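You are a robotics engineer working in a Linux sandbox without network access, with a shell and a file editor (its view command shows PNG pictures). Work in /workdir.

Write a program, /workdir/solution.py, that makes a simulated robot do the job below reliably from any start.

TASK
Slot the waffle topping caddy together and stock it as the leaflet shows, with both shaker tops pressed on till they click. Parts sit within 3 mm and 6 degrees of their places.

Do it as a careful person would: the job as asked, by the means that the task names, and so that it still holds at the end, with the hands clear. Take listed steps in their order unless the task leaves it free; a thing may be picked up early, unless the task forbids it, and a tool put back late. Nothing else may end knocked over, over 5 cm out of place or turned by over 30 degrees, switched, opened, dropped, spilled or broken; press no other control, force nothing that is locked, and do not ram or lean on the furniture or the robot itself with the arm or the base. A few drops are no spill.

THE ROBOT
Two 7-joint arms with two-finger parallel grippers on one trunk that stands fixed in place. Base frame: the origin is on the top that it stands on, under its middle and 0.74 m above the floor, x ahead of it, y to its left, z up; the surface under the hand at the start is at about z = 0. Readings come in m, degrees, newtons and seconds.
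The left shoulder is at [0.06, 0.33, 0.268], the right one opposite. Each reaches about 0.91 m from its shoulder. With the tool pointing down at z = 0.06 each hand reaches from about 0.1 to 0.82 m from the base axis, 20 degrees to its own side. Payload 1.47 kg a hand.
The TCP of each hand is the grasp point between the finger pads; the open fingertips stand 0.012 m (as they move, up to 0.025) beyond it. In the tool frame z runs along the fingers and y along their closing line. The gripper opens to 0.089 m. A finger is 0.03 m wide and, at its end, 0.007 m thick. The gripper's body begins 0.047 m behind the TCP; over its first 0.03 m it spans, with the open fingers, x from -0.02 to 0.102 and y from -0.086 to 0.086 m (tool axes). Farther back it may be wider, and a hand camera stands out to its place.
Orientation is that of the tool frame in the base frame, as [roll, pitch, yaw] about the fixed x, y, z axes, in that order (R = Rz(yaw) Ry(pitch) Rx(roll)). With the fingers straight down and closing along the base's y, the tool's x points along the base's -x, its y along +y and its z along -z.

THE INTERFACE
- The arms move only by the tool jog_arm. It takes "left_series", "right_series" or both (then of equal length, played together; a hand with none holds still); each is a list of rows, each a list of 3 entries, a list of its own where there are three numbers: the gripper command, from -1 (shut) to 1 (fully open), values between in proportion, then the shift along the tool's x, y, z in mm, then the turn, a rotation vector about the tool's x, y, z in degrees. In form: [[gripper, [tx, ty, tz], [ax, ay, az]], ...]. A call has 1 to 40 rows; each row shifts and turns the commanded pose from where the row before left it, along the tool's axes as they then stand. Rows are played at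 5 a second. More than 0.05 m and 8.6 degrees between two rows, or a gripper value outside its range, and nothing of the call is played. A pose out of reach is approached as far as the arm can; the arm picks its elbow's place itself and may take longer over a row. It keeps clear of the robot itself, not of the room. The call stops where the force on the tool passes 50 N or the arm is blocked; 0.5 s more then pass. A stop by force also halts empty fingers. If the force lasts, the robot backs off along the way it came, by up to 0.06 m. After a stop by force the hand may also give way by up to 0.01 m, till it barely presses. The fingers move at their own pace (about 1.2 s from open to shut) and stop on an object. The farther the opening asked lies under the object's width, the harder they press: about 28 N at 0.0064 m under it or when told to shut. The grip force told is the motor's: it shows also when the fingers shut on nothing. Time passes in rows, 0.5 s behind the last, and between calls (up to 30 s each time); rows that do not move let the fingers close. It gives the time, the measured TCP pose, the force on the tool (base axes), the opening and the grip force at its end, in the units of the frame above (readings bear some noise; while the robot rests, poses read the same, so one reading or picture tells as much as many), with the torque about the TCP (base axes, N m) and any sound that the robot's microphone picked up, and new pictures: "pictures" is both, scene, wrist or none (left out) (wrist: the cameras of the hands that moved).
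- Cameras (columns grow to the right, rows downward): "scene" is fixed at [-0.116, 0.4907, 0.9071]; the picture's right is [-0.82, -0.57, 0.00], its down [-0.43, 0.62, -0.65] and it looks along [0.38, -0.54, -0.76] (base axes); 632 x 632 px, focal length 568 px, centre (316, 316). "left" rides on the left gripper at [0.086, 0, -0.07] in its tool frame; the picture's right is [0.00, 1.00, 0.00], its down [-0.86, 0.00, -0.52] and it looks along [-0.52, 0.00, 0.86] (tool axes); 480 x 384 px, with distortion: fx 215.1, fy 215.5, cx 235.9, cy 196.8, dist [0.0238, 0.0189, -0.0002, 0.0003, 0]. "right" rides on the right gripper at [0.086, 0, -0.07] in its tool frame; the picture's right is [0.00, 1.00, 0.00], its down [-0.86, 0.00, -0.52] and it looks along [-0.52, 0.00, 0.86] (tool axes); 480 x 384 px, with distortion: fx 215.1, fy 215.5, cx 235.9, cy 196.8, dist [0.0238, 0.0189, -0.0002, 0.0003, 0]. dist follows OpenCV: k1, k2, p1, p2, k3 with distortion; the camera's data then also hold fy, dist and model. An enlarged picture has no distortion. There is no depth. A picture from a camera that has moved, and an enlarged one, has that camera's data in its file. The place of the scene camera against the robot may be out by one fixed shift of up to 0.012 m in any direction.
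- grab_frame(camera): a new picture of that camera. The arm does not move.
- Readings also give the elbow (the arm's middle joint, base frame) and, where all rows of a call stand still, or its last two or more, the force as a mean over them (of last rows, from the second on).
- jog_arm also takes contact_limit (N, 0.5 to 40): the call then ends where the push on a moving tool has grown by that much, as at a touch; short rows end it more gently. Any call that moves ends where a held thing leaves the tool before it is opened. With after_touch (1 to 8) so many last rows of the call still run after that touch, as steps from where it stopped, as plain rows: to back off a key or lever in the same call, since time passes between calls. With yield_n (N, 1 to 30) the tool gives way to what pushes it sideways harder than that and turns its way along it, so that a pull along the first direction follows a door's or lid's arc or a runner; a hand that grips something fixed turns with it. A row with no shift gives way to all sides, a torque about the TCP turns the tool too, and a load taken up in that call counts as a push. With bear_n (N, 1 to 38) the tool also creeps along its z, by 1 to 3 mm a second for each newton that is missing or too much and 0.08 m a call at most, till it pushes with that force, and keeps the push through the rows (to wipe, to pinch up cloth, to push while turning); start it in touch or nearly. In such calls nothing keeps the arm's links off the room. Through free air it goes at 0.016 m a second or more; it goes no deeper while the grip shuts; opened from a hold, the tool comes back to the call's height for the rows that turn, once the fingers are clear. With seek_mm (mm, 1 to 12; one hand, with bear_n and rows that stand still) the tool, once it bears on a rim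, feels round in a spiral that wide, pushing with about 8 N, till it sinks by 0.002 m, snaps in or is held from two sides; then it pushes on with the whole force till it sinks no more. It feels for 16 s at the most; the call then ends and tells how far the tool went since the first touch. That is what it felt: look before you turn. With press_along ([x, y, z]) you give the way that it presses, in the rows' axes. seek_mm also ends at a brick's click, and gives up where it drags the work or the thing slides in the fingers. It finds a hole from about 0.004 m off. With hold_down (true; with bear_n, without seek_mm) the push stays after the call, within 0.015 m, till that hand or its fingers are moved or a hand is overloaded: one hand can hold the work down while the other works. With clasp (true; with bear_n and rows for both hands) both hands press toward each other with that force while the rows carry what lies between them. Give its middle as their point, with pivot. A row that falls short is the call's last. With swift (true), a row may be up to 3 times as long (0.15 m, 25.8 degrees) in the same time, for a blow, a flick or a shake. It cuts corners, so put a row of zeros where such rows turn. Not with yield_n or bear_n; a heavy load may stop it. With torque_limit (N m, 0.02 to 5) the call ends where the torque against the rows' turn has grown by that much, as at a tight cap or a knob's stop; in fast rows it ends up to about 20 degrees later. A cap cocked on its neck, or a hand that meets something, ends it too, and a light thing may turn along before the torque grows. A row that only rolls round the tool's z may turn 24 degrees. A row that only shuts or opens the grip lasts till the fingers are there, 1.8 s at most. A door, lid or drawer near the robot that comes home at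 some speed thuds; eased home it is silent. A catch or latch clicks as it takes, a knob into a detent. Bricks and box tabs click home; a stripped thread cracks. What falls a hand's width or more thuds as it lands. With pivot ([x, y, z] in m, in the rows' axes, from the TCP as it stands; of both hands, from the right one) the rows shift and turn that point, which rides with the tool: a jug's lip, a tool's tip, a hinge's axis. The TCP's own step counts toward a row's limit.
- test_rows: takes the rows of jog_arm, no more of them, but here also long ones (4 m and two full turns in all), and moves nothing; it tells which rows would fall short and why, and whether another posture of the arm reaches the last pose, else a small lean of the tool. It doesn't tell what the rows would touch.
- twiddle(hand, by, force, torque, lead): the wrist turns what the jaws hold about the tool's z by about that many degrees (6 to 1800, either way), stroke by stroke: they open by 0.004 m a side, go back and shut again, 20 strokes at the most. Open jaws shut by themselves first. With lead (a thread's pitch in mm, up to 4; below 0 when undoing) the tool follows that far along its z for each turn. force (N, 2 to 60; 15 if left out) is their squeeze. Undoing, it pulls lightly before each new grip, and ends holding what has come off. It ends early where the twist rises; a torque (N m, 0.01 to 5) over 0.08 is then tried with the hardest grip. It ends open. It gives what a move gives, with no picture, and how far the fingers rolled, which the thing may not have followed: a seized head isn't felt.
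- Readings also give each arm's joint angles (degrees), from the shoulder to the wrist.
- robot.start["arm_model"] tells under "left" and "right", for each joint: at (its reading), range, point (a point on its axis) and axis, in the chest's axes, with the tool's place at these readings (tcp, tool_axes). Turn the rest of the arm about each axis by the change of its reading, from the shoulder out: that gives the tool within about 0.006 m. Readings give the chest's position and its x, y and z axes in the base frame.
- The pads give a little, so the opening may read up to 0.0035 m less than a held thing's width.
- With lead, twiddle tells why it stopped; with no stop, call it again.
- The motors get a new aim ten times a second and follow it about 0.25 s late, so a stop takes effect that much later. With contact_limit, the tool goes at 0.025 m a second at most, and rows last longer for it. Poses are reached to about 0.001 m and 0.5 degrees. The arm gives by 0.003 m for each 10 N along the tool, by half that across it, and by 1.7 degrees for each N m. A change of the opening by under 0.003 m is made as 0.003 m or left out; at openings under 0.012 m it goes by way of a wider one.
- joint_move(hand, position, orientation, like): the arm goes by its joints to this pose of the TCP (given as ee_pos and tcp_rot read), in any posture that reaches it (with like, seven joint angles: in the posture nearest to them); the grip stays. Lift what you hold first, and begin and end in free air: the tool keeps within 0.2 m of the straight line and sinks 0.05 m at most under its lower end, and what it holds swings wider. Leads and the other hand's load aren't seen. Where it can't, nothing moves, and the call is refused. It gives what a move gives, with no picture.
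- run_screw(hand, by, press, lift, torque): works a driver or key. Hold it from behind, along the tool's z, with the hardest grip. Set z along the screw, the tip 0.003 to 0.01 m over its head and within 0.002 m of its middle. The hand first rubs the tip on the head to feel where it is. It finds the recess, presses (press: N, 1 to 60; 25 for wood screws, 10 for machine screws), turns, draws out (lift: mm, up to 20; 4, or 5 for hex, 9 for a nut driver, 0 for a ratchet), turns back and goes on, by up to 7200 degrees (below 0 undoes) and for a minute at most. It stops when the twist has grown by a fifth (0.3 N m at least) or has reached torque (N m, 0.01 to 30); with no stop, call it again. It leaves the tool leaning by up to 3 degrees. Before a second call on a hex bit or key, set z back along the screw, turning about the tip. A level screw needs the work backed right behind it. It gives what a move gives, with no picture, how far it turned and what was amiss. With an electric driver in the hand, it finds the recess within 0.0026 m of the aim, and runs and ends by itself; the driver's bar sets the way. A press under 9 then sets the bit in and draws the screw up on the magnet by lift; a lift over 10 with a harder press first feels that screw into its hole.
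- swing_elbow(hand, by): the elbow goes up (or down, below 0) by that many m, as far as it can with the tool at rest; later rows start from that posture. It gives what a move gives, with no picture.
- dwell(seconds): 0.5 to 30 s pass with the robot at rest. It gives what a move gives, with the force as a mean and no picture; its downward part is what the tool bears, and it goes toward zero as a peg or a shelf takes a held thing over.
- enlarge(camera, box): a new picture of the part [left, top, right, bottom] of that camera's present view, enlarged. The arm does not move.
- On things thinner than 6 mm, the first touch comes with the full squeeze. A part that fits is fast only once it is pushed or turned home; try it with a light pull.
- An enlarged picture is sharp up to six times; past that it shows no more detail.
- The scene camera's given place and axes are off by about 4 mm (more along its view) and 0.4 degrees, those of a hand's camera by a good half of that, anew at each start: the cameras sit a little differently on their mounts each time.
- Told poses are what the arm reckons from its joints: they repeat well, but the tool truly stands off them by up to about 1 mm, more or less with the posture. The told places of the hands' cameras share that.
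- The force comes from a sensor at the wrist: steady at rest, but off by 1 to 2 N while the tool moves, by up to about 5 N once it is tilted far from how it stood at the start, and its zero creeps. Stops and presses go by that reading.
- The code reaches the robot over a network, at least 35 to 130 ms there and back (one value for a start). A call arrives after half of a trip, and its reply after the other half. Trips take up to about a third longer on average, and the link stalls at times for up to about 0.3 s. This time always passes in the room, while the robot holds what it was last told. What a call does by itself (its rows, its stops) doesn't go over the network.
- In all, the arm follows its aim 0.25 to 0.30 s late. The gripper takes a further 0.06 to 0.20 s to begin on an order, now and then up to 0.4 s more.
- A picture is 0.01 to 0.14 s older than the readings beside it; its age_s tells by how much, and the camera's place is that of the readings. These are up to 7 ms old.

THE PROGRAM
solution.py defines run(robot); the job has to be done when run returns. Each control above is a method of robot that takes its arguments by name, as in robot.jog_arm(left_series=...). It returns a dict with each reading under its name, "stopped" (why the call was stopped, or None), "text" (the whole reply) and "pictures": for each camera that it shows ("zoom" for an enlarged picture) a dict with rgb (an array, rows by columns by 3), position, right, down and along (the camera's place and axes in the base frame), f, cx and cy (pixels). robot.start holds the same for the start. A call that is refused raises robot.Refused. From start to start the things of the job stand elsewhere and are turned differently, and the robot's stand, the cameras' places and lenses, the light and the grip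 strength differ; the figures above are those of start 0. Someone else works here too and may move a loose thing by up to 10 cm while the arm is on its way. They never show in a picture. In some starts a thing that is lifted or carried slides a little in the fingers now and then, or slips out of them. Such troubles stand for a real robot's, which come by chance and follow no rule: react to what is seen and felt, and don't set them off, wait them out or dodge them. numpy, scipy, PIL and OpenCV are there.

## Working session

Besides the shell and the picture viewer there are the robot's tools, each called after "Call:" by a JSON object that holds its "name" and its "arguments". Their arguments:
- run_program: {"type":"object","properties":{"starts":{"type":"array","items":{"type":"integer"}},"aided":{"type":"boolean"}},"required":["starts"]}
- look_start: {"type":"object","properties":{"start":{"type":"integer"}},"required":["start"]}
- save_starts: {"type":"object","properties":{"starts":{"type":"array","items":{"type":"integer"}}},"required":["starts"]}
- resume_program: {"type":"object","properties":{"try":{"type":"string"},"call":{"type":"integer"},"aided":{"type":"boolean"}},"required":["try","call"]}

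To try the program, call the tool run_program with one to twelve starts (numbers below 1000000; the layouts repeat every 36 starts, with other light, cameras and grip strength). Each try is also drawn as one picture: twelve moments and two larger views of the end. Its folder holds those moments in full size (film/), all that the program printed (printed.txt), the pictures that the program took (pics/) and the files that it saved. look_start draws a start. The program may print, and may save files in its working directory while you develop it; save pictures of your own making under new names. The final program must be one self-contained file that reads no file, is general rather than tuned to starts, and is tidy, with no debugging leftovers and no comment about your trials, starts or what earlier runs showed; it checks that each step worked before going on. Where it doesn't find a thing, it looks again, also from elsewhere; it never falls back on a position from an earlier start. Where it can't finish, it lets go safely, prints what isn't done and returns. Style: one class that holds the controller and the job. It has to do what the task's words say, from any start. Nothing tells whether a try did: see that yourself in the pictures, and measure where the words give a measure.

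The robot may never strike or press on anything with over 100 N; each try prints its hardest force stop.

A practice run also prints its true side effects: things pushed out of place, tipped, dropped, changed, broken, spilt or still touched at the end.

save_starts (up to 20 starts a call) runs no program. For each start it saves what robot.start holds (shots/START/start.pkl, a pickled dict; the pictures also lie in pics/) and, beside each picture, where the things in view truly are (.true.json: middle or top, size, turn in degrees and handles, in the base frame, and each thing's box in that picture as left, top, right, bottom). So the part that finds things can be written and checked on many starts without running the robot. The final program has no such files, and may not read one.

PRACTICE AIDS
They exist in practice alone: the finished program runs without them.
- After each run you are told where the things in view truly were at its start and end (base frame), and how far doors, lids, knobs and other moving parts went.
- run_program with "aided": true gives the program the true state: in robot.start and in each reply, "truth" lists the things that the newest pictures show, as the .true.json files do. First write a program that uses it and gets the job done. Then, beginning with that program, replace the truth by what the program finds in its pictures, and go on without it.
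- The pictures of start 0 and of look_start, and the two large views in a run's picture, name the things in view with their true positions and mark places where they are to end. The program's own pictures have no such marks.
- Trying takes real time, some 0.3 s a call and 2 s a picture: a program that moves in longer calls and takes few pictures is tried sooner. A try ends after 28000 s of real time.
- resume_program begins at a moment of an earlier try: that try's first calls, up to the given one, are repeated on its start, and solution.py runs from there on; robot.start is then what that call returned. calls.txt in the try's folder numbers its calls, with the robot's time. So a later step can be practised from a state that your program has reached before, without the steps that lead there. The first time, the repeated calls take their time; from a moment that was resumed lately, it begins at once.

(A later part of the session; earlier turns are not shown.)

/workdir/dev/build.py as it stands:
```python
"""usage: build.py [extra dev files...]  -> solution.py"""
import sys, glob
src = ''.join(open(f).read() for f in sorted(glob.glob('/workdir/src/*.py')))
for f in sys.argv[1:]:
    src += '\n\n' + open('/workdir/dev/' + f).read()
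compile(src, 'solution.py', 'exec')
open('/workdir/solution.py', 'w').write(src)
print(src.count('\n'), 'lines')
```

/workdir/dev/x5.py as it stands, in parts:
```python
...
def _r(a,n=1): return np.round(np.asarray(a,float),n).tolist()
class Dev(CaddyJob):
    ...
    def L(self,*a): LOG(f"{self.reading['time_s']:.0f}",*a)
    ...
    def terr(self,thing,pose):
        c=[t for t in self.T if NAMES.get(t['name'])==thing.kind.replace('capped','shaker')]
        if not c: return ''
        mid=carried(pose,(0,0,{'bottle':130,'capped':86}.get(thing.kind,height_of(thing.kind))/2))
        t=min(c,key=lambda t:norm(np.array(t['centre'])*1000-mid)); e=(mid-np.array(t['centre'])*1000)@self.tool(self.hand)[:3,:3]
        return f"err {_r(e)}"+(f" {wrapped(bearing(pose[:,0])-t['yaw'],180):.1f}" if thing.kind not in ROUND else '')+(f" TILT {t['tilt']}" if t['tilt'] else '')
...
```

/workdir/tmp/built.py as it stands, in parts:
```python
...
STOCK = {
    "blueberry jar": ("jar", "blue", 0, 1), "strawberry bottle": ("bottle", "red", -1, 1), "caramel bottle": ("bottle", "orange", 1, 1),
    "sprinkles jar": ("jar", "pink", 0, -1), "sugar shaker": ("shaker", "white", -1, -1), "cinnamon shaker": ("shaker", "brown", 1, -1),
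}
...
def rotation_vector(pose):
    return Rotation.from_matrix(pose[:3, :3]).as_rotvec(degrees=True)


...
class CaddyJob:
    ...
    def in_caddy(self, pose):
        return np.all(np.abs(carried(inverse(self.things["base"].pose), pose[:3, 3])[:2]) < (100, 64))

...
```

View /workdir/tmp/pc.png

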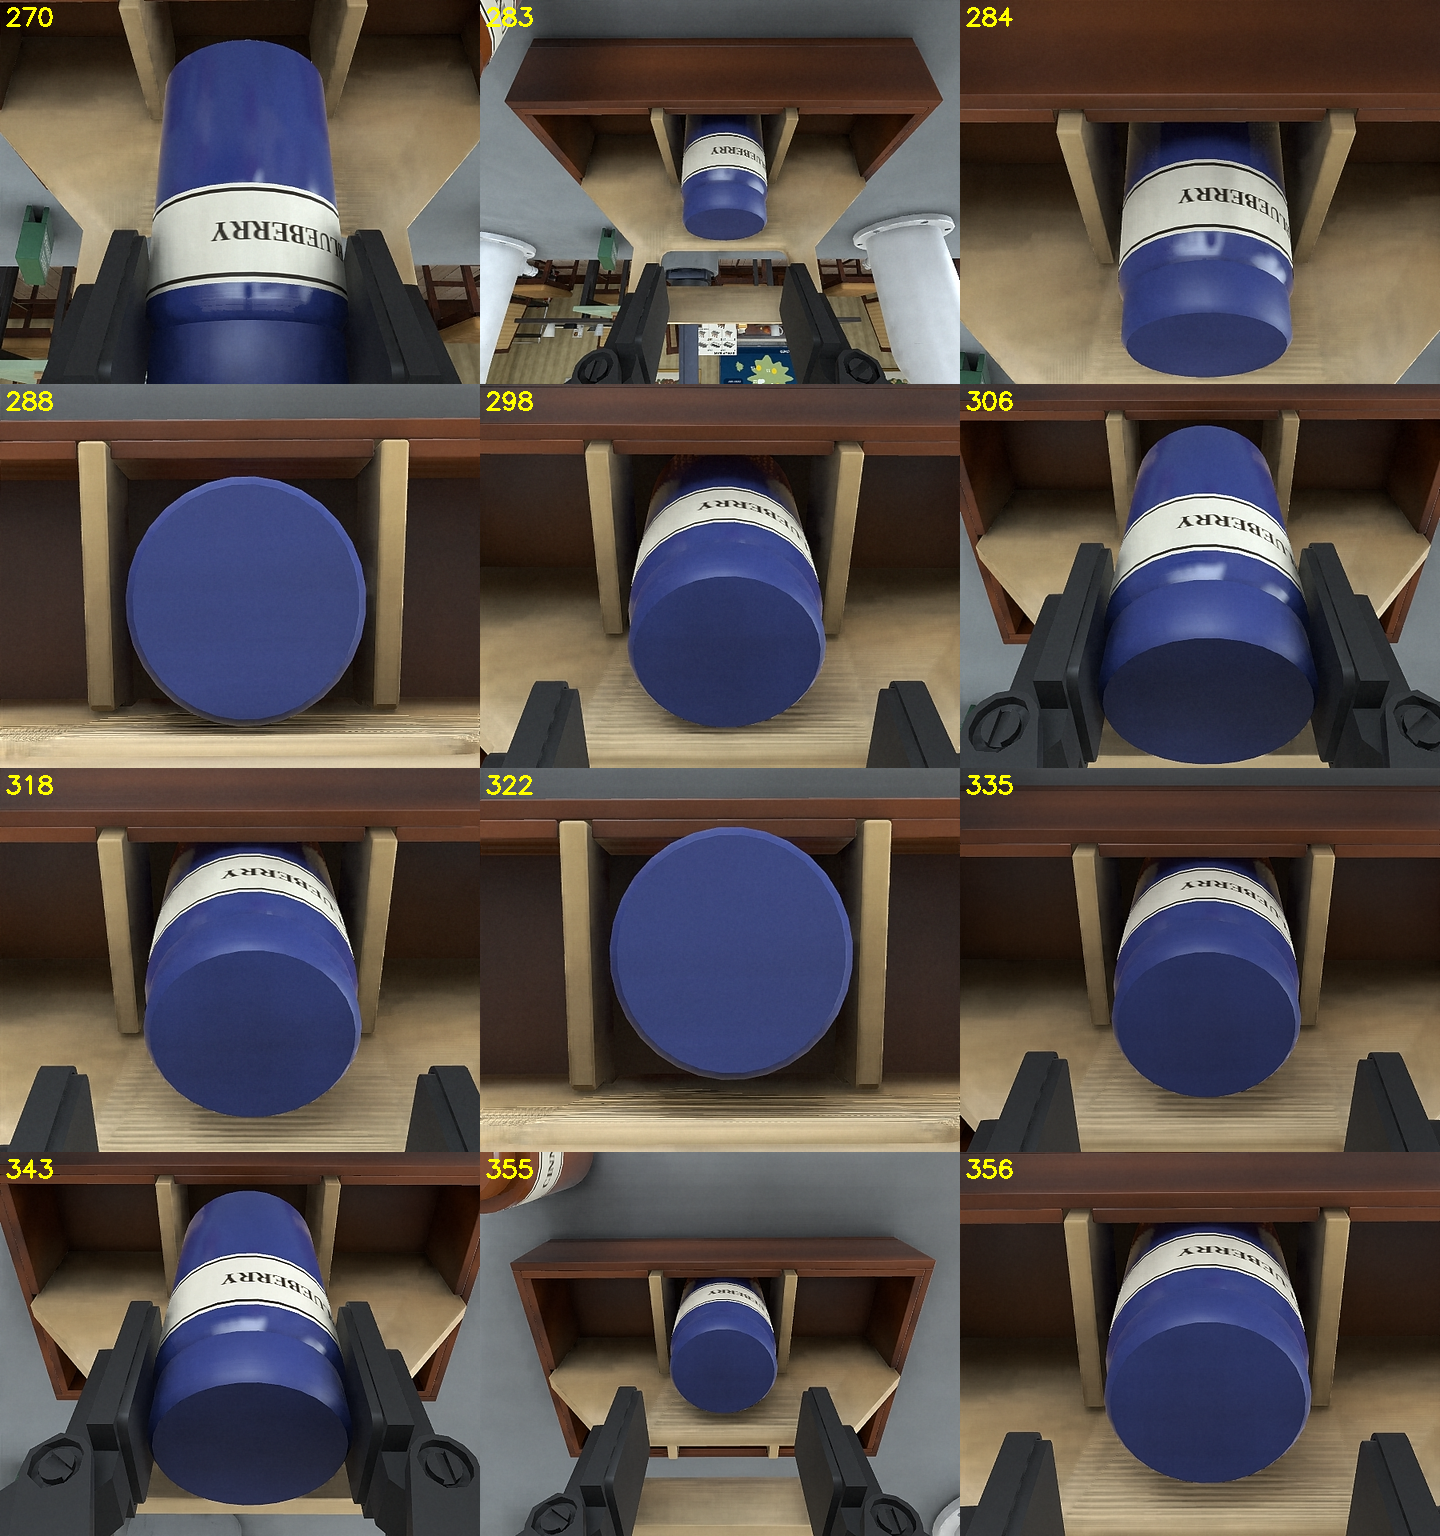

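```bash
cd /workdir && cat src/30_see.py
```

```text
    # ------------------------------------------------------------------ seeing

    @staticmethod
    def camera_pose(picture):
        pose = frame(*1000 * np.array(picture["position"]))
        pose[:3, :3] = Rotation.from_matrix(np.array([picture[axis] for axis in ("right", "down", "along")]).T).as_matrix()
        return pose

    def look(self, hand, points=None):
        """An undistorted picture from a hand's camera, enlarged as far as keeps the given points in it."""
        lens = self.robot.start["pictures"][hand]
        size = np.array(lens["rgb"].shape[1::-1])
        low, high = np.zeros(2), size
        if points is not None:
            seen = carried(inverse(self.tool(hand) @ self.mount[hand]), points)
            pixels = np.clip(lens["f"] * seen[:, :2] / np.maximum(seen[:, 2:], 1) + (lens["cx"], lens["cy"]), 0, size)
            half = size / 2 * np.clip(np.max(np.ptp(pixels, axis=0) / size), 1 / 6, 1)
            middle = np.clip((pixels.min(0) + pixels.max(0)) / 2, half, size - half)
            low, high = middle - half, middle + half
        picture = self.robot.enlarge(camera=hand, box=[int(round(v)) for v in (*low, *high)])["pictures"]["zoom"]
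        return self.view(hand, picture)

    def view(self, hand, picture):
        told = self.camera_pose(picture)
        return SimpleNamespace(hand=hand, rgb=np.asarray(picture["rgb"], np.float32), told=told, tool=told @ inverse(self.mount[hand]),
                               gap=self.gap(hand), f=picture["f"], centre=np.array([picture["cx"], picture["cy"]]) - 0.5)

    def camera(self, view):
        return view.told @ self.mount_error[view.hand]

    @staticmethod
    def pixels(view, seen):
        """Where points of the camera's frame lie in a view."""
        return view.f * seen[..., :2] / np.maximum(seen[..., 2:], 1) + view.centre

    @staticmethod
    def sample(image, pixels):
        pixels = pixels.astype(np.float32)
        return cv2.remap(image, pixels[..., 0], pixels[..., 1], cv2.INTER_LINEAR, borderMode=cv2.BORDER_REPLICATE)

    def glares(self, hand):
        """Whether a camera shows the grey table so bright that pale things lose their colour and half of their edges."""
        return self.table_colour[hand].max() > np.log(215)

    def likeness(self, hand, rgb, colour, faint=False):
        """How well pixels match a colour, or a faint shade of it, from 0 to 1; colours are taken against the table's."""
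        logs = np.log(rgb + 4) - self.table_colour[hand]
        light, chroma = logs[..., 1], logs[..., ::2] - logs[..., 1:2]
        saturation = norm(chroma, axis=-1)
        if colour == "table":
            return ramp(saturation, 0.11, 0.06) * ramp(light, -0.8, -0.55) * ramp(light, 0.36, 0.24)
        if colour == "white":
            return ramp(norm(chroma - (0.035, -0.055), axis=-1), 0.11, 0.07) * ramp(light, 0.1, 0.32)
        if colour == "cream":
            return ramp(norm(chroma - (0.04, -0.08), axis=-1), 0.07, 0.04) * ramp(light, -0.1, 0.15)
        hue, tolerance, least, most = COLOURS[colour]
        if faint:
            tolerance, least = 1.3 * tolerance, 0.17
        off = np.abs(wrapped(np.degrees(np.arctan2(chroma[..., 1], chroma[..., 0])) - hue))
        return ramp(off, 1.3 * tolerance, 0.8 * tolerance) * ramp(saturation, 0.7 * least, 1.1 * least) * ramp(saturation, 1.1 * most, 0.9 * most)

    @staticmethod
    @lru_cache
    def edges(kind):
        """Points along the edges of a thing, each with its direction and the normals of the two faces that meet there."""
        if kind in PLATES:
            thickness, half = PLATES[kind]
            outline = [(-x, z) for x, z in half] + half[::-1]
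            rings = np.array([[(x, y, z) for x, z in outline] for y in (-thickness / 2, thickness / 2)], float)
        else:
            angles = np.radians(np.arange(0, 360, 8))
            rings = np.array([np.c_[r * np.cos(angles), r * np.sin(angles), 0 * angles + z] for r, z in PROFILES[kind]])
        following = np.roll(rings, -1, axis=1)
        cap = np.broadcast_to(rings[-1].mean(0) - rings[0].mean(0), rings[:1].shape)
        faces = np.concatenate([-cap, np.cross(following - rings, np.roll(rings, -1, axis=0) - rings)[:-1], cap])
        faces /= norm(faces, axis=-1, keepdims=True)
        sides = faces[1:-1]
        lines = np.concatenate([np.stack([following, rings, faces[:-1], faces[1:]], 2).reshape(-1, 4, 3),
                                np.stack([rings[:-1], rings[1:], np.roll(sides, 1, axis=1), sides], 2).reshape(-1, 4, 3)])
        if kind == "base":
            corners = np.array([(x * INNER_X, y * INNER_Y, RIM) for x, y in ((1, 1), (-1, 1), (-1, -1), (1, -1))])
            inner = [(b, a, (0, 0, 1), np.cross((0, 0, 1), b - a) / norm(b - a)) for a, b in zip(corners, np.roll(corners, -1, 0))]
            lines = np.concatenate([lines, inner])
        found = []
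        for start, end, one, other in lines:
            length = norm(end - start)
            count = max(int(length / (1.2 if length < 20 and kind in PLATES else 3)), 1) * bool(start[0] or end[0])
            found += [(start + (end - start) * (i + 0.5) / count, (end - start) / length, one, other) for i in range(count)]
        return np.array(found)

    @staticmethod
    @lru_cache
    def section(kind):
        """A map, four cells to the mm, of the half outline of a thing."""
        half = PLATES[kind][1] if kind in PLATES else PROFILES[kind]
        corners = np.rint(4 * (np.array([(0, half[0][1]), *half, (0, half[-1][1])]) + (0, 1))).astype(np.int32)
        return cv2.erode(cv2.fillPoly(np.zeros((560, 560), np.uint8), [corners], 1), np.ones((3, 3))) > 0

    def within(self, kind, points):
        """Which points of a thing's own frame lie inside it."""
        x, y, z = np.moveaxis(points, -1, 0)
        cells = np.clip(np.rint(4 * np.array([z + 1, np.abs(x) if kind in PLATES else np.hypot(x, y)])), 0, 559).astype(int)
        return self.section(kind)[tuple(cells)] & (kind in ROUND or np.abs(y) < PLATES[kind][0] / 2 - 0.3)

    def hidden(self, view, thing, pose, points):
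        """Which points of a thing are hidden in a view by the gripper, by other things or by the thing itself."""
        eye = carried(inverse(pose), self.camera(view)[:3, 3])
        rays = points[:, None] + np.linspace(0.1, 1, 30)[:, None] ** 2 * (eye - points)[:, None]
        x, y, z = np.moveaxis(carried(inverse(view.tool) @ pose, rays), -1, 0)
        outward = np.abs(y) - view.gap / 2
        ends = tip_reach(view.gap) + 3 - 36 * (outward > 15) - 0.6 * np.maximum(outward - 15, 0)
        covered = (np.abs(x) < 18) & (outward > -1.5) & (z < ends) | (x < 40) & (z < -42)
        covered |= (carried(pose, rays)[..., 2] < height_of("rest")) & (thing.colour == "wood" and not fallen(pose))
        prisms = self.prisms((thing.name, "rest"), near=(carried(pose, (0, 0, 0)), 350))
        beside, above = self.separation(carried(pose, rays).reshape(-1, 3), prisms)
        covered |= (np.maximum(beside, above) < -0.5).any(1).reshape(x.shape)
        return (covered | self.within(thing.kind, rays) & (thing.kind != "base")).any(1)

    def measure(self, view, thing, pose, reach):
        """Finds the edges of the picture that lie within reach of a thing's edges, square to them."""
        camera = self.camera(view)
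        points, along, one, other = self.edges(thing.kind).transpose(1, 0, 2)
        sight = carried(inverse(pose), camera[:3, 3]) - points
        front = np.stack([np.sum(sight * one, 1), np.sum(sight * other, 1)]) > 0
        bend = np.sum(one * other, 1, keepdims=True)
        inner = (thing.kind == "base") & np.all(np.abs(points[:, :2]) < (99, 63), 1)
        outline = (front[0] != front[1]) | inner
        crease = front.all(0) & (bend[:, 0] < 0.9) & (thing.kind != "base")
        to_camera = inverse(camera) @ pose
        at = self.pixels(view, carried(to_camera, points))
        keep = (outline | crease) & (np.sum(np.cross(one, other) * along, 1) > 0)
        keep &= np.all((at > 4) & (at < np.array(view.rgb.shape[1::-1]) - 5), 1)
        keep[keep] = ~self.hidden(view, thing, pose, points[keep])
        if keep.sum() < 8:
            return None
        inward = np.where(front[0, :, None], bend * one - other, bend * other - one)[keep]
        points, at, outline = points[keep], at[keep], outline[keep]
        tangent = self.pixels(view, carried(to_camera, points + along[keep])) - at
        length = norm(tangent, axis=1, keepdims=True)
        tangent /= length + 1e-9
        normal = tangent[:, ::-1] * (1, -1)
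        normal *= -np.sign(np.sum(normal * (self.pixels(view, carried(to_camera, points + inward)) - at), 1, keepdims=True))
        scale = view.f / np.median(carried(to_camera, points)[:, 2])
        steps = np.arange(-int(reach * scale) - 6, int(reach * scale) + 7)
        smooth = cv2.GaussianBlur(view.rgb ** 2, (0, 0), 0.7)
        line = at[:, None] + steps[:, None] * normal[:, None]
        linear = np.mean([self.sample(smooth, line + side * tangent[:, None]) for side in (-2, -1, 0, 1, 2)], 0)
        profile = np.sqrt(linear)
        slope = norm(np.roll(linear, -1, 1) - np.roll(linear, 1, 1), axis=2)
        before, after = np.roll(slope, 1, 1), np.roll(slope, -1, 1)
        contrast = 75 * slope / ((profile.mean(2) + 5) * (profile.mean(2) + 50))
        strength = contrast ** 2 / (contrast ** 2 + 60) * (slope >= before) * (slope > after)
        strength[:, :3] = strength[:, -3:] = 0
        if thing.colour in COLOURS:
            glare, light = ramp(profile[..., 0], 244, 252), np.log(profile.mean(2) + 4)
            like = np.maximum(self.likeness(view.hand, profile, thing.colour, faint=True), glare * (thing.colour == "wood"))
            darker = ramp(np.roll(light, 3, 1) - np.roll(light, -3, 1), 0.05, 0.3)
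            gate = np.roll(like, 2, 1) * np.where(outline[:, None], np.maximum(1 - np.roll(like, -3, 1), darker), 0.7)
            strength *= np.maximum(gate, 0.6 * (thing.kind in ROUND))
        offset = steps + np.clip((after - before) / (2 * (2 * slope - before - after) + 1e-6), -0.5, 0.5)
        return SimpleNamespace(view=view, points=points, at=at, normal=normal, scale=scale, steps=steps, offset=offset,
                               strength=strength, weight=ramp(length[:, 0] / scale, 0, 0.6))

    def match(self, views, thing, placing, spread, search=True):
        """Fits a thing's edges to views.

        placing(values) gives the thing's pose and the error of the camera's mount; spread tells how far each
        value may be from zero. Returns the values and the share of the edges that was found.
        """
        spread, values, quality = np.array(spread, float), np.zeros(len(spread)), 0.0

        def moved(m, trial):
            pose, error = placing(trial)
            return np.sum((self.pixels(m.view, carried(inverse(m.view.told @ error) @ pose, m.points)) - m.at) * m.normal, 1)

        for window in ((None, 1.5, 0.7, 0.4) if search else (3.0, 3.0, 1.5, 0.7, 0.4)):
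            reach = 2 * spread.max() if window is None else 3 * window
            measured = [m for m in (self.measure(view, thing, placing(values)[0], reach) for view in views) if m]
            if not measured:
                return values, 0.0
            rates = [np.stack([moved(m, values + step) - moved(m, values) for step in np.eye(len(values)) / 10], 1) * 10 for m in measured]
            if window is None:
                values = self.best_on_grid(measured, rates, spread)
                continue
            change = np.zeros(len(values))
            for _ in range(5):
                normal, pull, found = np.diag(3 / spread ** 2), -3 * (values / spread ** 2), []
                for m, rate in zip(measured, rates):
                    sigma = max(window * m.scale, 0.9)
                    miss = m.offset - (moved(m, values) + rate @ change)[:, None]
                    support = m.strength * np.exp(-(miss / sigma) ** 2 / 2)
                    best = np.arange(len(miss)), support.argmax(1)
                    weight = m.weight * support[best] / sigma ** 2
                    normal += rate.T @ (rate * weight[:, None])
                    pull += rate.T @ (weight * (miss[best] + rate @ change))
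                    found.append(np.c_[support[best] * m.weight, m.weight])
                change = np.linalg.solve(normal, pull)
            values = values + change
            quality = np.divide(*np.vstack(found).sum(0))
        return values, quality

    @staticmethod
    def best_on_grid(measured, rates, spread):
        """The values within their spread at which the most edges are met."""
        travel = np.sqrt(np.mean(np.vstack([rate / m.scale for m, rate in zip(measured, rates)]) ** 2, 0))
        axes = [np.linspace(-s, s, 2 * min(int(s * t / 0.7) + 1, 10) + 1) for s, t in zip(spread, travel)]
        grid = np.stack(np.meshgrid(*axes), -1).reshape(-1, len(spread))
        score = np.zeros(len(grid))
        for m, rate in zip(measured, rates):
            width = 2 * int(0.7 * m.scale) + 1
            near = cv2.GaussianBlur(cv2.dilate(m.strength, np.ones((1, width))), (2 * width + 1, 1), 0) * m.weight[:, None]
            index = np.clip(np.rint(grid @ rate.T).astype(int) - m.steps[0], 0, len(m.steps) - 1)
            score += near[np.arange(len(near)), index].sum(1)
        return grid[np.argmax(score * (1 - 0.03 * np.sum((grid / spread) ** 2, 1)))]

    def match_holes(self, view, thing, placing, spread):
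        """Fits the ring of holes in a shaker top to a view, as match does with edges."""
        spread = np.array(spread, float)

        def on_face(values, pixels):
            camera = inverse(placing(values)[0] @ frame(z=height_of(thing.kind))) @ self.camera(view)
            rays = np.c_[(pixels - view.centre) / view.f, np.ones(len(pixels))] @ camera[:3, :3].T
            return camera[:2, 3] - rays[:, :2] * camera[2, 3] / rays[:, 2:]

        size = view.f / norm(carried(placing(0 * spread)[0], (0, 0, height_of(thing.kind))) - view.told[:3, 3])
        light = np.log(view.rgb.mean(2) + 4)
        spots = cv2.GaussianBlur(light, (0, 0), 1.4 * size) - cv2.GaussianBlur(light, (0, 0), 0.5 * size)
        rows, columns = np.nonzero((spots > 0.05) & (spots == cv2.dilate(spots, np.ones((2 * int(1.2 * size) + 1,) * 2))))
        dy, dx = np.gradient(spots)
        bends = np.c_[np.gradient(dx, axis=1)[rows, columns], np.gradient(dy, axis=0)[rows, columns]]
        pixels = np.c_[columns, rows] - np.clip(np.c_[dx[rows, columns], dy[rows, columns]] / np.minimum(bends, -1e-6), -1, 1)
        pixels = pixels[(bends.max(1) < 0.2 * bends.min(1)) & (norm(on_face(0 * spread, pixels), axis=1) < 2 * spread.max() + 12)]
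        if len(pixels) < 7:
            return 0 * spread, 0.0
        places = on_face(0 * spread, pixels)
        middles = box_points(*[(-2 * spread.max(), 2 * spread.max())] * 2, (0, 0), 0.5)[::2, :2]
        misses = np.abs(norm(places - middles[:, None], axis=2) - HOLE_RING)
        ring = pixels[misses[np.exp(-misses ** 2).sum(1).argmax()] < 1.3]
        if len(ring) < 7:
            return 0 * spread, 0.0

        def residuals(values):
            holes = on_face(values, ring) @ (1, 1j)
            phase = np.mean(np.exp(12j * np.angle(holes)))
            return np.r_[np.abs(holes) - HOLE_RING, np.angle(np.exp(12j * np.angle(holes)) / phase) * HOLE_RING / 12, 0.05 * values / spread]

        values = least_squares(lambda v: np.r_[residuals(v)[:len(ring)], 0.05 * v / spread], 0 * spread, loss="soft_l1", f_scale=0.2).x
        fit = least_squares(residuals, values, loss="cauchy", f_scale=0.15)
        count = np.sum(np.hypot(*fit.fun[:2 * len(ring)].reshape(2, -1)) < 0.5)
        return fit.x, count / 12 * (count >= 7)

    def refine(self, views, thing, spread, pivot):
        """A thing's pose from views and how well it fits; spread gives its play along and about the axes of a pivot."""
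        free = np.flatnonzero(spread)

        def placing(values):
            return pivot @ nudge(values @ np.eye(6)[free]) @ inverse(pivot) @ thing.pose, self.mount_error[views[0].hand]

        by_holes = thing.kind == "top" or thing.kind == "capped" and not self.load[views[0].hand]
        if by_holes and len(views) == 1 and not fallen(thing.pose):
            values, quality = self.match_holes(views[0], thing, placing, np.array(spread)[free])
        else:
            values, quality = self.match(views, thing, placing, np.array(spread)[free], search=len(free) < 6)
        return placing(values)[0], quality * (1 + self.glares(views[0].hand))

    def look_at(self, hand, thing, margin=12):
        """A picture that is filled by a thing and a margin round it."""
        length, width = np.max([(abs(x) + a + r, abs(y) + b + r) for x, y, a, b, r, _ in PRISMS[thing.kind]], 0) + margin
        return self.look(hand, carried(thing.pose, box_points((-length, length), (-width, width), (0, height_of(thing.kind)), 999)))

    def locate(self, hand, thing, shift=10.0, spin=4.0):
        """Brings the pose of a thing that may have been shifted up to date, and tells whether the thing was there."""
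        spread = (shift, shift, 7 * (hand not in self.calibrated), 0, 0, spin * (thing.kind not in ROUND or fallen(thing.pose)))
        pivot = frame(*middle_of(thing.kind, thing.pose), bearing(thing.pose[:, int(thing.kind in ROUND)]))
        pose, quality = self.refine([self.look_at(hand, thing, shift + 6)], thing, spread, pivot)
        if quality < GOOD_FIT[thing.kind] * (0.7 if fallen(pose) else 1):
            return False
        self.note(thing, at_height(pose, thing.pose[2, 3]))
        return True

    def see_load(self, hand):
        """The pose in which a hand's camera sees its load, which may have slid and tipped in the fingers, or None."""
        thing = self.load[hand]
        view, pivot = self.look_at(hand, thing), thing.pose @ frame(z=GRIPS[thing.kind][2])
        best, least = None, GOOD_FIT[thing.kind]
        for sag, slide, pitch, odds in ((0, 6, 2, 1), (0, 12, 12, 0.76), (16, 10, 20, 0.72)):
            spread = (slide, 1, slide + 2, 0, pitch, 0.5 * (thing.kind not in ROUND))
            pose, quality = self.refine([view], posed(thing, shifted(thing.pose, z=-sag)), spread, pivot)
            if odds * quality >= least:
                best, least = pose, odds * quality
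        return best

    def measure_grasp(self, hand):
        """How the hand holds its load just now: the tool's pose in the frame of the thing."""
        thing, pose = self.load[hand], self.see_load(hand)
        thing.pose = shifted(thing.pose, z=-20) if pose is None else pose @ inverse(thing.distortion)
        grasp = inverse(thing.pose) @ self.tool(hand)
        if pose is None or norm(rotation_vector(inverse(grasp) @ thing.held.grasp)) > 14:
            raise RuntimeError(f"the {thing.name} sits askew in the {hand} hand")
        return grasp

    def calibrate(self, hand):
        """Finds how a hand's camera truly sits, from views of the base from many sides and heights."""
        base = self.things["base"]
        azimuth, _, _ = self.polar(hand, base.pose)
        over = frame(*base.pose[:2, 3], 250, azimuth)
        poses = [over @ frame(yaw=twist) @ pointing_down(0) for twist in (-120, -60, 0, 60, 120)]
        poses += [at_height(pose, 130) for pose in poses[::-1]]
        poses = [pose for pose in poses if self.strain(hand, pose) < 6
                 and self.clearance(carried(pose, self.hand_points(20)), self.prisms()) > 20]
        if len(poses) < 3:
            return
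        self.use(hand)
        self.overlook(hand, base.pose)
        self.opening[hand], views = 20, []
        for pose in poses:
            way = self.way_to(hand, pose)
            if self.reaches(hand, way):
                self.go(hand, way)
                if not views and not self.locate(hand, base):
                    self.search(base)
                    return
                views.append(self.look_at(hand, base))

        def placing(values):
            return base.pose @ frame(*values[:2], 0, values[2]), self.mount_error[hand] @ nudge(values[3:])

        for _ in range(3 * (len(views) >= 3)):
            values, quality = self.match(views, base, placing, (5, 5, 2, 3, 3, 3, 0.3, 0.3, 0.3), search=False)
            base.pose, self.mount_error[hand] = placing(values)
        if len(views) >= 3 and quality >= GOOD_FIT["base"]:
            self.calibrated.append(hand)
        else:
            self.mount_error[hand] = np.eye(4)
```

```bash
cd /workdir && cat dev/x_rec.py dev/x_aid.py dev/x5.py; cat dev/sm.py
```

```text
import time as _time, pickle as _pickle
_LOG=[]
def LOG(*a):
    _LOG.append(' '.join(str(x) for x in a))
    with open('log.txt','a') as f: f.write(_LOG[-1]+'\n')
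def _strip(r):
    r=dict(r)
    if r.get('pictures'): r['pictures']={k:{a:b for a,b in p.items() if a!='rgb'} for k,p in r['pictures'].items()}
    return r
class Rec:
    def __init__(s,robot): s.robot=robot; s.start=robot.start; s.Refused=robot.Refused; s.calls=[]; s.t=_time.time()
    def __getattr__(s,name):
        f=getattr(s.robot,name)
        def call(**k):
            t=_time.time()
            try: r=f(**k)
            except s.Refused as e:
                s.calls.append((name,k,str(e),_time.time()-t,len(_LOG))); LOG('REFUSED',name,str(e)[:150]); raise
            s.calls.append((name,k,_strip(r),_time.time()-t,len(_LOG))); return r
        return call
    def save(s):
        _pickle.dump((_strip(s.start),s.calls),open('rec.pkl','wb'))
        T={}
        for c in s.calls: T[c[0]]=T.get(c[0],0)+c[3]
        LOG('WALL',round(_time.time()-s.t),{k:(sum(c[0]==k for c in s.calls),round(v)) for k,v in T.items()})
NAMES={'cross divider':'divider','handle board':'board','toppings sign':'sign','shaker top':'top','caddy base':'base','divider rest':'rest','leaflet':'leaflet',
 'sugar shaker':'shaker','cinnamon shaker':'shaker','strawberry sauce bottle':'bottle','caramel sauce bottle':'bottle','sprinkles jar':'jar','blueberry jar':'jar'}
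def tpose(t): return frame(t['centre'][0]*1000,t['centre'][1]*1000,t['foot_top_z'][0]*1000,t['yaw'])
import traceback as _tb
def _r(a,n=1): return np.round(np.asarray(a,float),n).tolist()
class Dev(CaddyJob):
    """logs only; the truth is never used for acting"""
    T=[]
    def L(self,*a): LOG(f"{self.reading['time_s']:.0f}",*a)
    def look(self,hand,points=None):
        v=super().look(hand,points); self.T=self.robot.calls[-1][2].get('truth') or []
        v.n=sum(c[0]=='enlarge' for c in self.robot.calls)-1
        STATE[v.n]=(_copy.deepcopy(self.things),_copy.deepcopy(self.mount_error),dict(self.table_colour),v.gap); return v
    def terr(self,thing,pose):
        c=[t for t in self.T if NAMES.get(t['name'])==thing.kind.replace('capped','shaker')]
        if not c: return ''
        mid=carried(pose,(0,0,{'bottle':130,'capped':86}.get(thing.kind,height_of(thing.kind))/2))
        t=min(c,key=lambda t:norm(np.array(t['centre'])*1000-mid)); e=(mid-np.array(t['centre'])*1000)@self.tool(self.hand)[:3,:3]
        return f"err {_r(e)}"+(f" {wrapped(bearing(pose[:,0])-t['yaw'],180):.1f}" if thing.kind not in ROUND else '')+(f" TILT {t['tilt']}" if t['tilt'] else '')
    def refine(self,views,thing,spread,pivot):
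        p,q=super().refine(views,thing,spread,pivot); d=inverse(thing.pose)@p; view=views[0]
        if len(views)>1: return p,q
        FITS.append((view.n,thing.name,thing.pose,spread,pivot,p,q))
        self.L(f" #{view.n}",view.hand[0],'held' if self.load[view.hand] is thing else 'see',thing.name,f"q{q:.2f} d",_r(d[:3,3]),_r(rotation_vector(d)),self.terr(thing,p)); return p,q
    def examine(self,views,thing,guesses):
        s,p=super().examine(views,thing,guesses); EX.append(([v.n for v in views],thing.name,guesses,s,p))
        self.L('EXAMINE',thing.name,[v.n for v in views],len(guesses),f'{s:.2f} slant {slant(p):.0f}',_r(middle_of(thing.kind,p),0),self.terr(thing,p)); return s,p
    def calibrate(self,hand):
        super().calibrate(hand); e=self.mount_error[hand]; self.L('CAL',hand,hand in self.calibrated,_r(e[:3,3],2),_r(rotation_vector(e),2))
    def choose(self,thing,goals,hands):
        o=super().choose(thing,goals,hands)
        self.L('CHOOSE',thing.name,o and (o.hand,round(float(o.cost),1),o.spin,'grasp',o.index,_r(o.goal[:2,3],0)),_r(thing.pose[:2,3],0)); return o
    def lower(self,hand,depth,stride,limit):
        z=self.aim[hand][2,3]; f=super().lower(hand,depth,stride,limit); t=self.load[hand]
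        self.L('  lower',round(depth,1),limit,'free' if f else f'STOP after {z-self.tool(hand)[2,3]:.1f}',t and f'foot {t.pose[2,3]:.1f}' or f'z {self.tool(hand)[2,3]:.1f}'); return f
    def move(self,hand,way,stride=40.,**o):
        try: return super().move(hand,way,stride,**o)
        finally:
            r=self.reading; h=[l for l in r['text'].split('\n') if l.startswith('heard')]
            if 'bear_n' in o or h or (r['stopped'] and 'changed by as much' not in r['stopped']): self.L('  move',o,h,r[hand+'_contact_force'],round(self.tool(hand)[2,3],1),(r['stopped'] or '')[:110])
    def let_go(self):
        self.L('TROUBLE',_tb.format_exc().strip().split('\n')[-1]); super().let_go()
    def search(self,thing): self.L('SEARCH',thing.name); super().search(thing)
    def fit(self,thing): super().fit(thing); self.L('DONE',thing.name)
    def low_way(self,hand,end):
        W=super().low_way(hand,end); t=self.load[hand]; dz=t.pose[2,3]-self.tool(hand)[2,3]
        self.L('  LOW',self.reaches(hand,W),[round(p[2,3]+dz) for p in W]); return W
    def drag(self,thing):
        p=thing.pose; super().drag(thing); self.L('FREE-DRAG',thing.name,_r((thing.pose-p)[:2,3],0))
    def free(self,thing): self.L('FREE',thing.name); super().free(thing)
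    def sight(self,hand,thing,anchor,seat): self.goal=super().sight(hand,thing,anchor,seat); return self.goal
    def insert(self,hand,thing,anchor,seat):
        super().insert(hand,thing,anchor,seat); e=inverse(self.goal[0])@self.tool(hand)@inverse(self.goal[1]); self.L('  MISS',thing.name,_r(e[:3,3]),_r(rotation_vector(e)))
    def park(self,hand):
        if 'sign' in self.things and self.things['sign'].placed and not getattr(self,'ended',0):
            self.ended=1; self.overlook(self.hand,self.things['base'].pose); self.look_at(self.hand,self.things['base'],30); LOG('END',self.T)
        super().park(hand)
import copy as _copy
STATE={}; FITS=[]; EX=[]
def run(robot):
    robot=Rec(robot); j=Dev(robot)
    import builtins; pr=builtins.print
    globals()['print']=lambda *a:(LOG('PRINT',*a),None if a[0].startswith('Trying') else pr(*a))
    try: j.work()
    except Exception as e: LOG(_tb.format_exc()[-1500:]); pr('CRASH',repr(e))
    _pickle.dump((STATE,FITS),open('state.pkl','wb')); _pickle.dump((EX,j.bare_table),open('ex.pkl','wb')); robot.save()
"""sm.py RUNPREFIX : compact summary"""
import sys,glob,re,ast,numpy as np
def end(T):
    b=[t for t in T if t['name']=='caddy base']
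    if not b: return 'no base'
    b=b[0]; a=np.radians(b['yaw']); Rm=np.array([[np.cos(a),np.sin(a)],[-np.sin(a),np.cos(a)]]); o=[]
    W={'strawberry':[(-65,31.3)],'blueberry':[(0,31.3)],'caramel':[(65,31.3)],'sugar':[(-65,-31.3)],'sprinkles':[(0,-31.3)],'cinnamon':[(65,-31.3)],'shaker':[(-65,-31.3),(65,-31.3)],'cross':[(-32.5,0),(32.5,0)],'handle':[(0,0)],'toppings':[(0,0)]}
    for t in T:
        k=t['name'].split()[0]
        if k in W:
            p=Rm@(np.array(t['centre'][:2])-b['centre'][:2])*1000; e=min((p-w for w in W[k]),key=np.linalg.norm)
            o.append(f"{k[:4]} {e[0]:.1f},{e[1]:.1f} z{t['foot_top_z'][0]*1000:.0f}"+(f" T{t['tilt']}" if t['tilt'] else '')+('!!' if np.linalg.norm(e)>2.4 else ''))
    return ' | '.join(o)
for d in sorted(glob.glob('/workdir/runs/'+sys.argv[1]+'*')):
    try: L=open(d+'/log.txt').read().split('\n')
    except Exception: print(d,'no log'); continue
    print('==',d.split('/')[-1],'done',sum(' DONE ' in l for l in L),'taps',sum('lower 8.5 3 STOP' in l or 'lower 12 3 STOP' in l for l in L),[l.split()[0] for l in L if l[:1].isdigit()][-1],'s',[l.split()[1] for l in L if l.startswith('WALL')])
    last=None
    for l in L:
        if re.search(r'TROUBLE|FREE|SEARCH|EXAMINE|Stopped|Error|thud|CAL \w+ False',l) and not l.startswith('PRINT Trying'):
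            l=l.replace('RuntimeError: ','')
            if l.split(' ',1)[-1]!=last: print('  ',l[:130])
            last=l.split(' ',1)[-1]
        if l.startswith('END'): print('  ',end(ast.literal_eval(l[4:])))
```

```bash
cd /workdir && cat > dev/x12.py <<'E'
_Dev=Dev
class Dev(_Dev):
    """practice: every container is re-seated once"""
    def check(self,thing):
        super().check(thing)
        if thing.name in STOCK and not getattr(thing,'again_'+thing.kind,0):
            setattr(thing,'again_'+thing.kind,1); thing.placed=False
            raise RuntimeError('practice re-seat')
    def grip(self,thing,option):
        o=super().grip(thing,option); d=thing.distortion
        self.L('  DIST',thing.name,'caddy' if self.in_caddy(thing.pose) else 'table',_r(d[:3,3]),_r(rotation_vector(d)),'pose',self.terr(thing,thing.pose)); return o
E
grep -n "def in_caddy" -A4 src/*.py; python dev/build.py x_rec.py x_aid.py x5.py x12.py
```

```text
src/20_plan.py:198:    def in_caddy(self, pose):
src/20_plan.py-199-        return np.all(np.abs(carried(inverse(self.things["base"].pose), pose[:3, 3])[:2]) < (100, 64))
src/20_plan.py-200-
src/20_plan.py-201-    def opening_for(self, thing):
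src/20_plan.py-202-        width, opening, _ = GRIPS[thing.kind]
1948 lines
```

Call:
{"name": "run_program", "arguments": {"starts": [201,183,171,185], "aided": true}}

```text
start 201: the program ran to its end; ended at 2309 s after 1587 calls; force stops 0; side effects: none; picture: runs/062_start201/film.png
truly, at the start (base frame, m): cross divider middle [0.359, 0.202, 0.028], turned -106.0 degrees; cross divider middle [0.412, 0.188, 0.028], turned -106.0 degrees; handle board middle [0.465, 0.173, 0.072], turned -106.0 degrees; toppings sign middle [0.069, 0.117, 0.022], turned 160.0 degrees; sugar shaker middle [0.248, -0.461, 0.043], turned 26.0 degrees; cinnamon shaker middle [0.412, 0.007, 0.043], turned 177.0 degrees; strawberry sauce bottle middle [0.498, -0.104, 0.065], turned 100.0 degrees; caramel sauce bottle middle [0.245, -0.547, 0.065], turned 126.0 degrees; sprinkles jar middle [0.418, -0.38, 0.044], turned -81.0 degrees; blueberry jar middle [0.08, -0.23, 0.044], turned 140.0 degrees; shaker top middle [0.079, -0.071, 0.009], turned 52.0 degrees; shaker top middle [0.422, -0.299, 0.009], turned -27.0 degrees; leaflet middle [0.599, -0.379, 0.133], turned -94.0 degrees; caddy base middle [0.287, -0.075, 0.024], turned -94.0 degrees; divider rest middle [0.412, 0.188, 0.011], turned -106.0 degrees
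truly, at the end (base frame, m): cross divider middle [0.29, -0.043, 0.031], turned -4.0 degrees; cross divider middle [0.285, -0.108, 0.031], turned -4.0 degrees; handle board middle [0.287, -0.075, 0.075], turned -94.0 degrees; toppings sign middle [0.287, -0.074, 0.15], turned 86.0 degrees; sugar shaker middle [0.258, -0.008, 0.051], turned -68.0 degrees; cinnamon shaker middle [0.253, -0.139, 0.051], turned 157.0 degrees; strawberry sauce bottle middle [0.322, -0.012, 0.073], turned -174.0 degrees; caramel sauce bottle middle [0.313, -0.143, 0.073], turned -149.0 degrees; sprinkles jar middle [0.255, -0.074, 0.052], turned 51.0 degrees; blueberry jar middle [0.32, -0.079, 0.052], turned 58.0 degrees; shaker top middle [0.258, -0.008, 0.092], turned 17.0 degrees; shaker top middle [0.253, -0.139, 0.092], turned -61.0 degrees

start 183: the program ran to its end; ended at 1394 s after 937 calls; force stops 0; side effects: none; picture: runs/062_start183/film.png
truly, at the start (base frame, m): cross divider middle [0.215, 0.431, 0.028], turned -108.0 degrees; cross divider middle [0.267, 0.414, 0.028], turned -108.0 degrees; handle board middle [0.32, 0.397, 0.072], turned -108.0 degrees; toppings sign middle [0.148, 0.12, 0.022], turned -90.0 degrees; sugar shaker middle [0.421, 0.076, 0.043], turned 172.0 degrees; cinnamon shaker middle [0.201, -0.152, 0.043], turned 118.0 degrees; strawberry sauce bottle middle [0.392, -0.106, 0.065], turned -84.0 degrees; caramel sauce bottle middle [0.434, -0.353, 0.065], turned -47.0 degrees; sprinkles jar middle [0.428, -0.193, 0.044], turned 29.0 degrees; blueberry jar middle [0.411, 0.182, 0.044], turned 155.0 degrees; shaker top middle [0.056, -0.09, 0.009], turned 167.0 degrees; shaker top middle [0.322, -0.244,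 0.009], turned -91.0 degrees; caddy base middle [0.273, 0.101, 0.024], turned -92.0 degrees; scrap tray middle [0.398, 0.663, 0.015], turned -92.0 degrees; divider rest middle [0.267, 0.414, 0.011], turned -108.0 degrees; leaflet middle [0.599, -0.188, 0.133], turned -92.0 degrees
truly, at the end (base frame, m): cross divider middle [0.276, 0.133, 0.031], turned 178.0 degrees; cross divider middle [0.274, 0.068, 0.031], turned 178.0 degrees; handle board middle [0.274, 0.1, 0.075], turned 88.0 degrees; toppings sign middle [0.275, 0.101, 0.15], turned -92.0 degrees; sugar shaker middle [0.244, 0.166, 0.051], turned -7.0 degrees; cinnamon shaker middle [0.239, 0.037, 0.051], turned -58.0 degrees; strawberry sauce bottle middle [0.307, 0.165, 0.073], turned 168.0 degrees; caramel sauce bottle middle [0.304, 0.035, 0.073], turned -101.0 degrees; sprinkles jar middle [0.241, 0.102, 0.052], turned 30.0 degrees; blueberry jar middle [0.307, 0.1, 0.052], turned -175.0 degrees; shaker top middle [0.244, 0.166, 0.092], turned 121.0 degrees; shaker top middle [0.239, 0.037, 0.092], turned 74.0 degrees

start 171: the program ran to its end; ended at 1670 s after 1152 calls; force stops 0; side effects: none; picture: runs/062_start171/film.png
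truly, at the start (base frame, m): cross divider middle [0.294, 0.472, 0.028], turned -92.0 degrees; cross divider middle [0.349, 0.471, 0.028], turned -92.0 degrees; handle board middle [0.404, 0.469, 0.072], turned -92.0 degrees; toppings sign middle [0.453, 0.21, 0.022], turned 7.0 degrees; cinnamon shaker middle [0.395, 0.126, 0.043], turned -170.0 degrees; strawberry sauce bottle middle [0.485, -0.159, 0.065], turned 108.0 degrees; caramel sauce bottle middle [0.355, -0.003, 0.065], turned 46.0 degrees; sprinkles jar middle [0.35, -0.171, 0.044], turned 0.0 degrees; blueberry jar middle [0.456, -0.251, 0.044], turned -124.0 degrees; leaflet middle [0.636, -0.084, 0.133], turned -85.0 degrees; divider rest middle [0.349, 0.471, 0.011], turned -92.0 degrees; caddy base middle [0.277, 0.163, 0.024], turned -85.0 degrees
truly, at the end (base frame, m): cross divider middle [0.275, 0.196, 0.031], turned -174.0 degrees; cross divider middle [0.281, 0.131, 0.031], turned -175.0 degrees; handle board middle [0.278, 0.164, 0.075], turned 96.0 degrees; toppings sign middle [0.278, 0.164, 0.15], turned -85.0 degrees; sugar shaker middle [0.238, 0.226, 0.051], turned -133.0 degrees; cinnamon shaker middle [0.252, 0.096, 0.051], turned -31.0 degrees; strawberry sauce bottle middle [0.301, 0.232, 0.073], turned -80.0 degrees; caramel sauce bottle middle [0.315, 0.103, 0.073], turned 129.0 degrees; sprinkles jar middle [0.246, 0.162, 0.052], turned 155.0 degrees; blueberry jar middle [0.311, 0.167, 0.052], turned -45.0 degrees; shaker top middle [0.252, 0.096, 0.092], turned -40.0 degrees; shaker top middle [0.238, 0.226, 0.092], turned -22.0 degrees

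start 185: the program ran to its end; ended at 1273 s after 892 calls; force stops 0; side effects: none; picture: runs/062_start185/film.png
truly, at the start (base frame, m): cross divider middle [0.434, 0.118, 0.028], turned -46.0 degrees; cross divider middle [0.473, 0.156, 0.028], turned -46.0 degrees; handle board middle [0.512, 0.195, 0.072], turned -46.0 degrees; toppings sign middle [0.112, -0.071, 0.022], turned -46.0 degrees; sugar shaker middle [0.093, -0.193, 0.043], turned -101.0 degrees; cinnamon shaker middle [0.19, -0.487, 0.043], turned -89.0 degrees; strawberry sauce bottle middle [0.498, -0.467, 0.065], turned 25.0 degrees; caramel sauce bottle middle [0.448, -0.065, 0.065], turned 5.0 degrees; sprinkles jar middle [0.269, -0.404, 0.044], turned 77.0 degrees; blueberry jar middle [0.498, -0.227, 0.044], turned -84.0 degrees; shaker top middle [0.41, -0.248, 0.009], turned -46.0 degrees; shaker top middle [0.322, -0.3, 0.009], turned 91.0 degrees; leaflet middle [0.668, -0.351, 0.133], turned -85.0 degrees; divider rest middle [0.473, 0.156, 0.011], turned -46.0 degrees; caddy base middle [0.31, -0.103, 0.024], turned -85.0 degrees
truly, at the end (base frame, m): cross divider middle [0.307, -0.071, 0.031], turned -175.0 degrees; cross divider middle [0.314, -0.136, 0.031], turned 6.0 degrees; handle board middle [0.31, -0.104, 0.075], turned -84.0 degrees; toppings sign middle [0.31, -0.103, 0.15], turned -85.0 degrees; sugar shaker middle [0.272, -0.042, 0.051], turned 56.0 degrees; cinnamon shaker middle [0.284, -0.171, 0.051], turned 142.0 degrees; strawberry sauce bottle middle [0.334, -0.036, 0.073], turned 90.0 degrees; caramel sauce bottle middle [0.347, -0.164, 0.073], turned -5.0 degrees; sprinkles jar middle [0.277, -0.107, 0.052], turned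 -128.0 degrees; blueberry jar middle [0.343, -0.099, 0.052], turned 147.0 degrees; shaker top middle [0.284, -0.171, 0.092], turned 139.0 degrees; shaker top middle [0.272, -0.042, 0.092], turned -114.0 degrees
```

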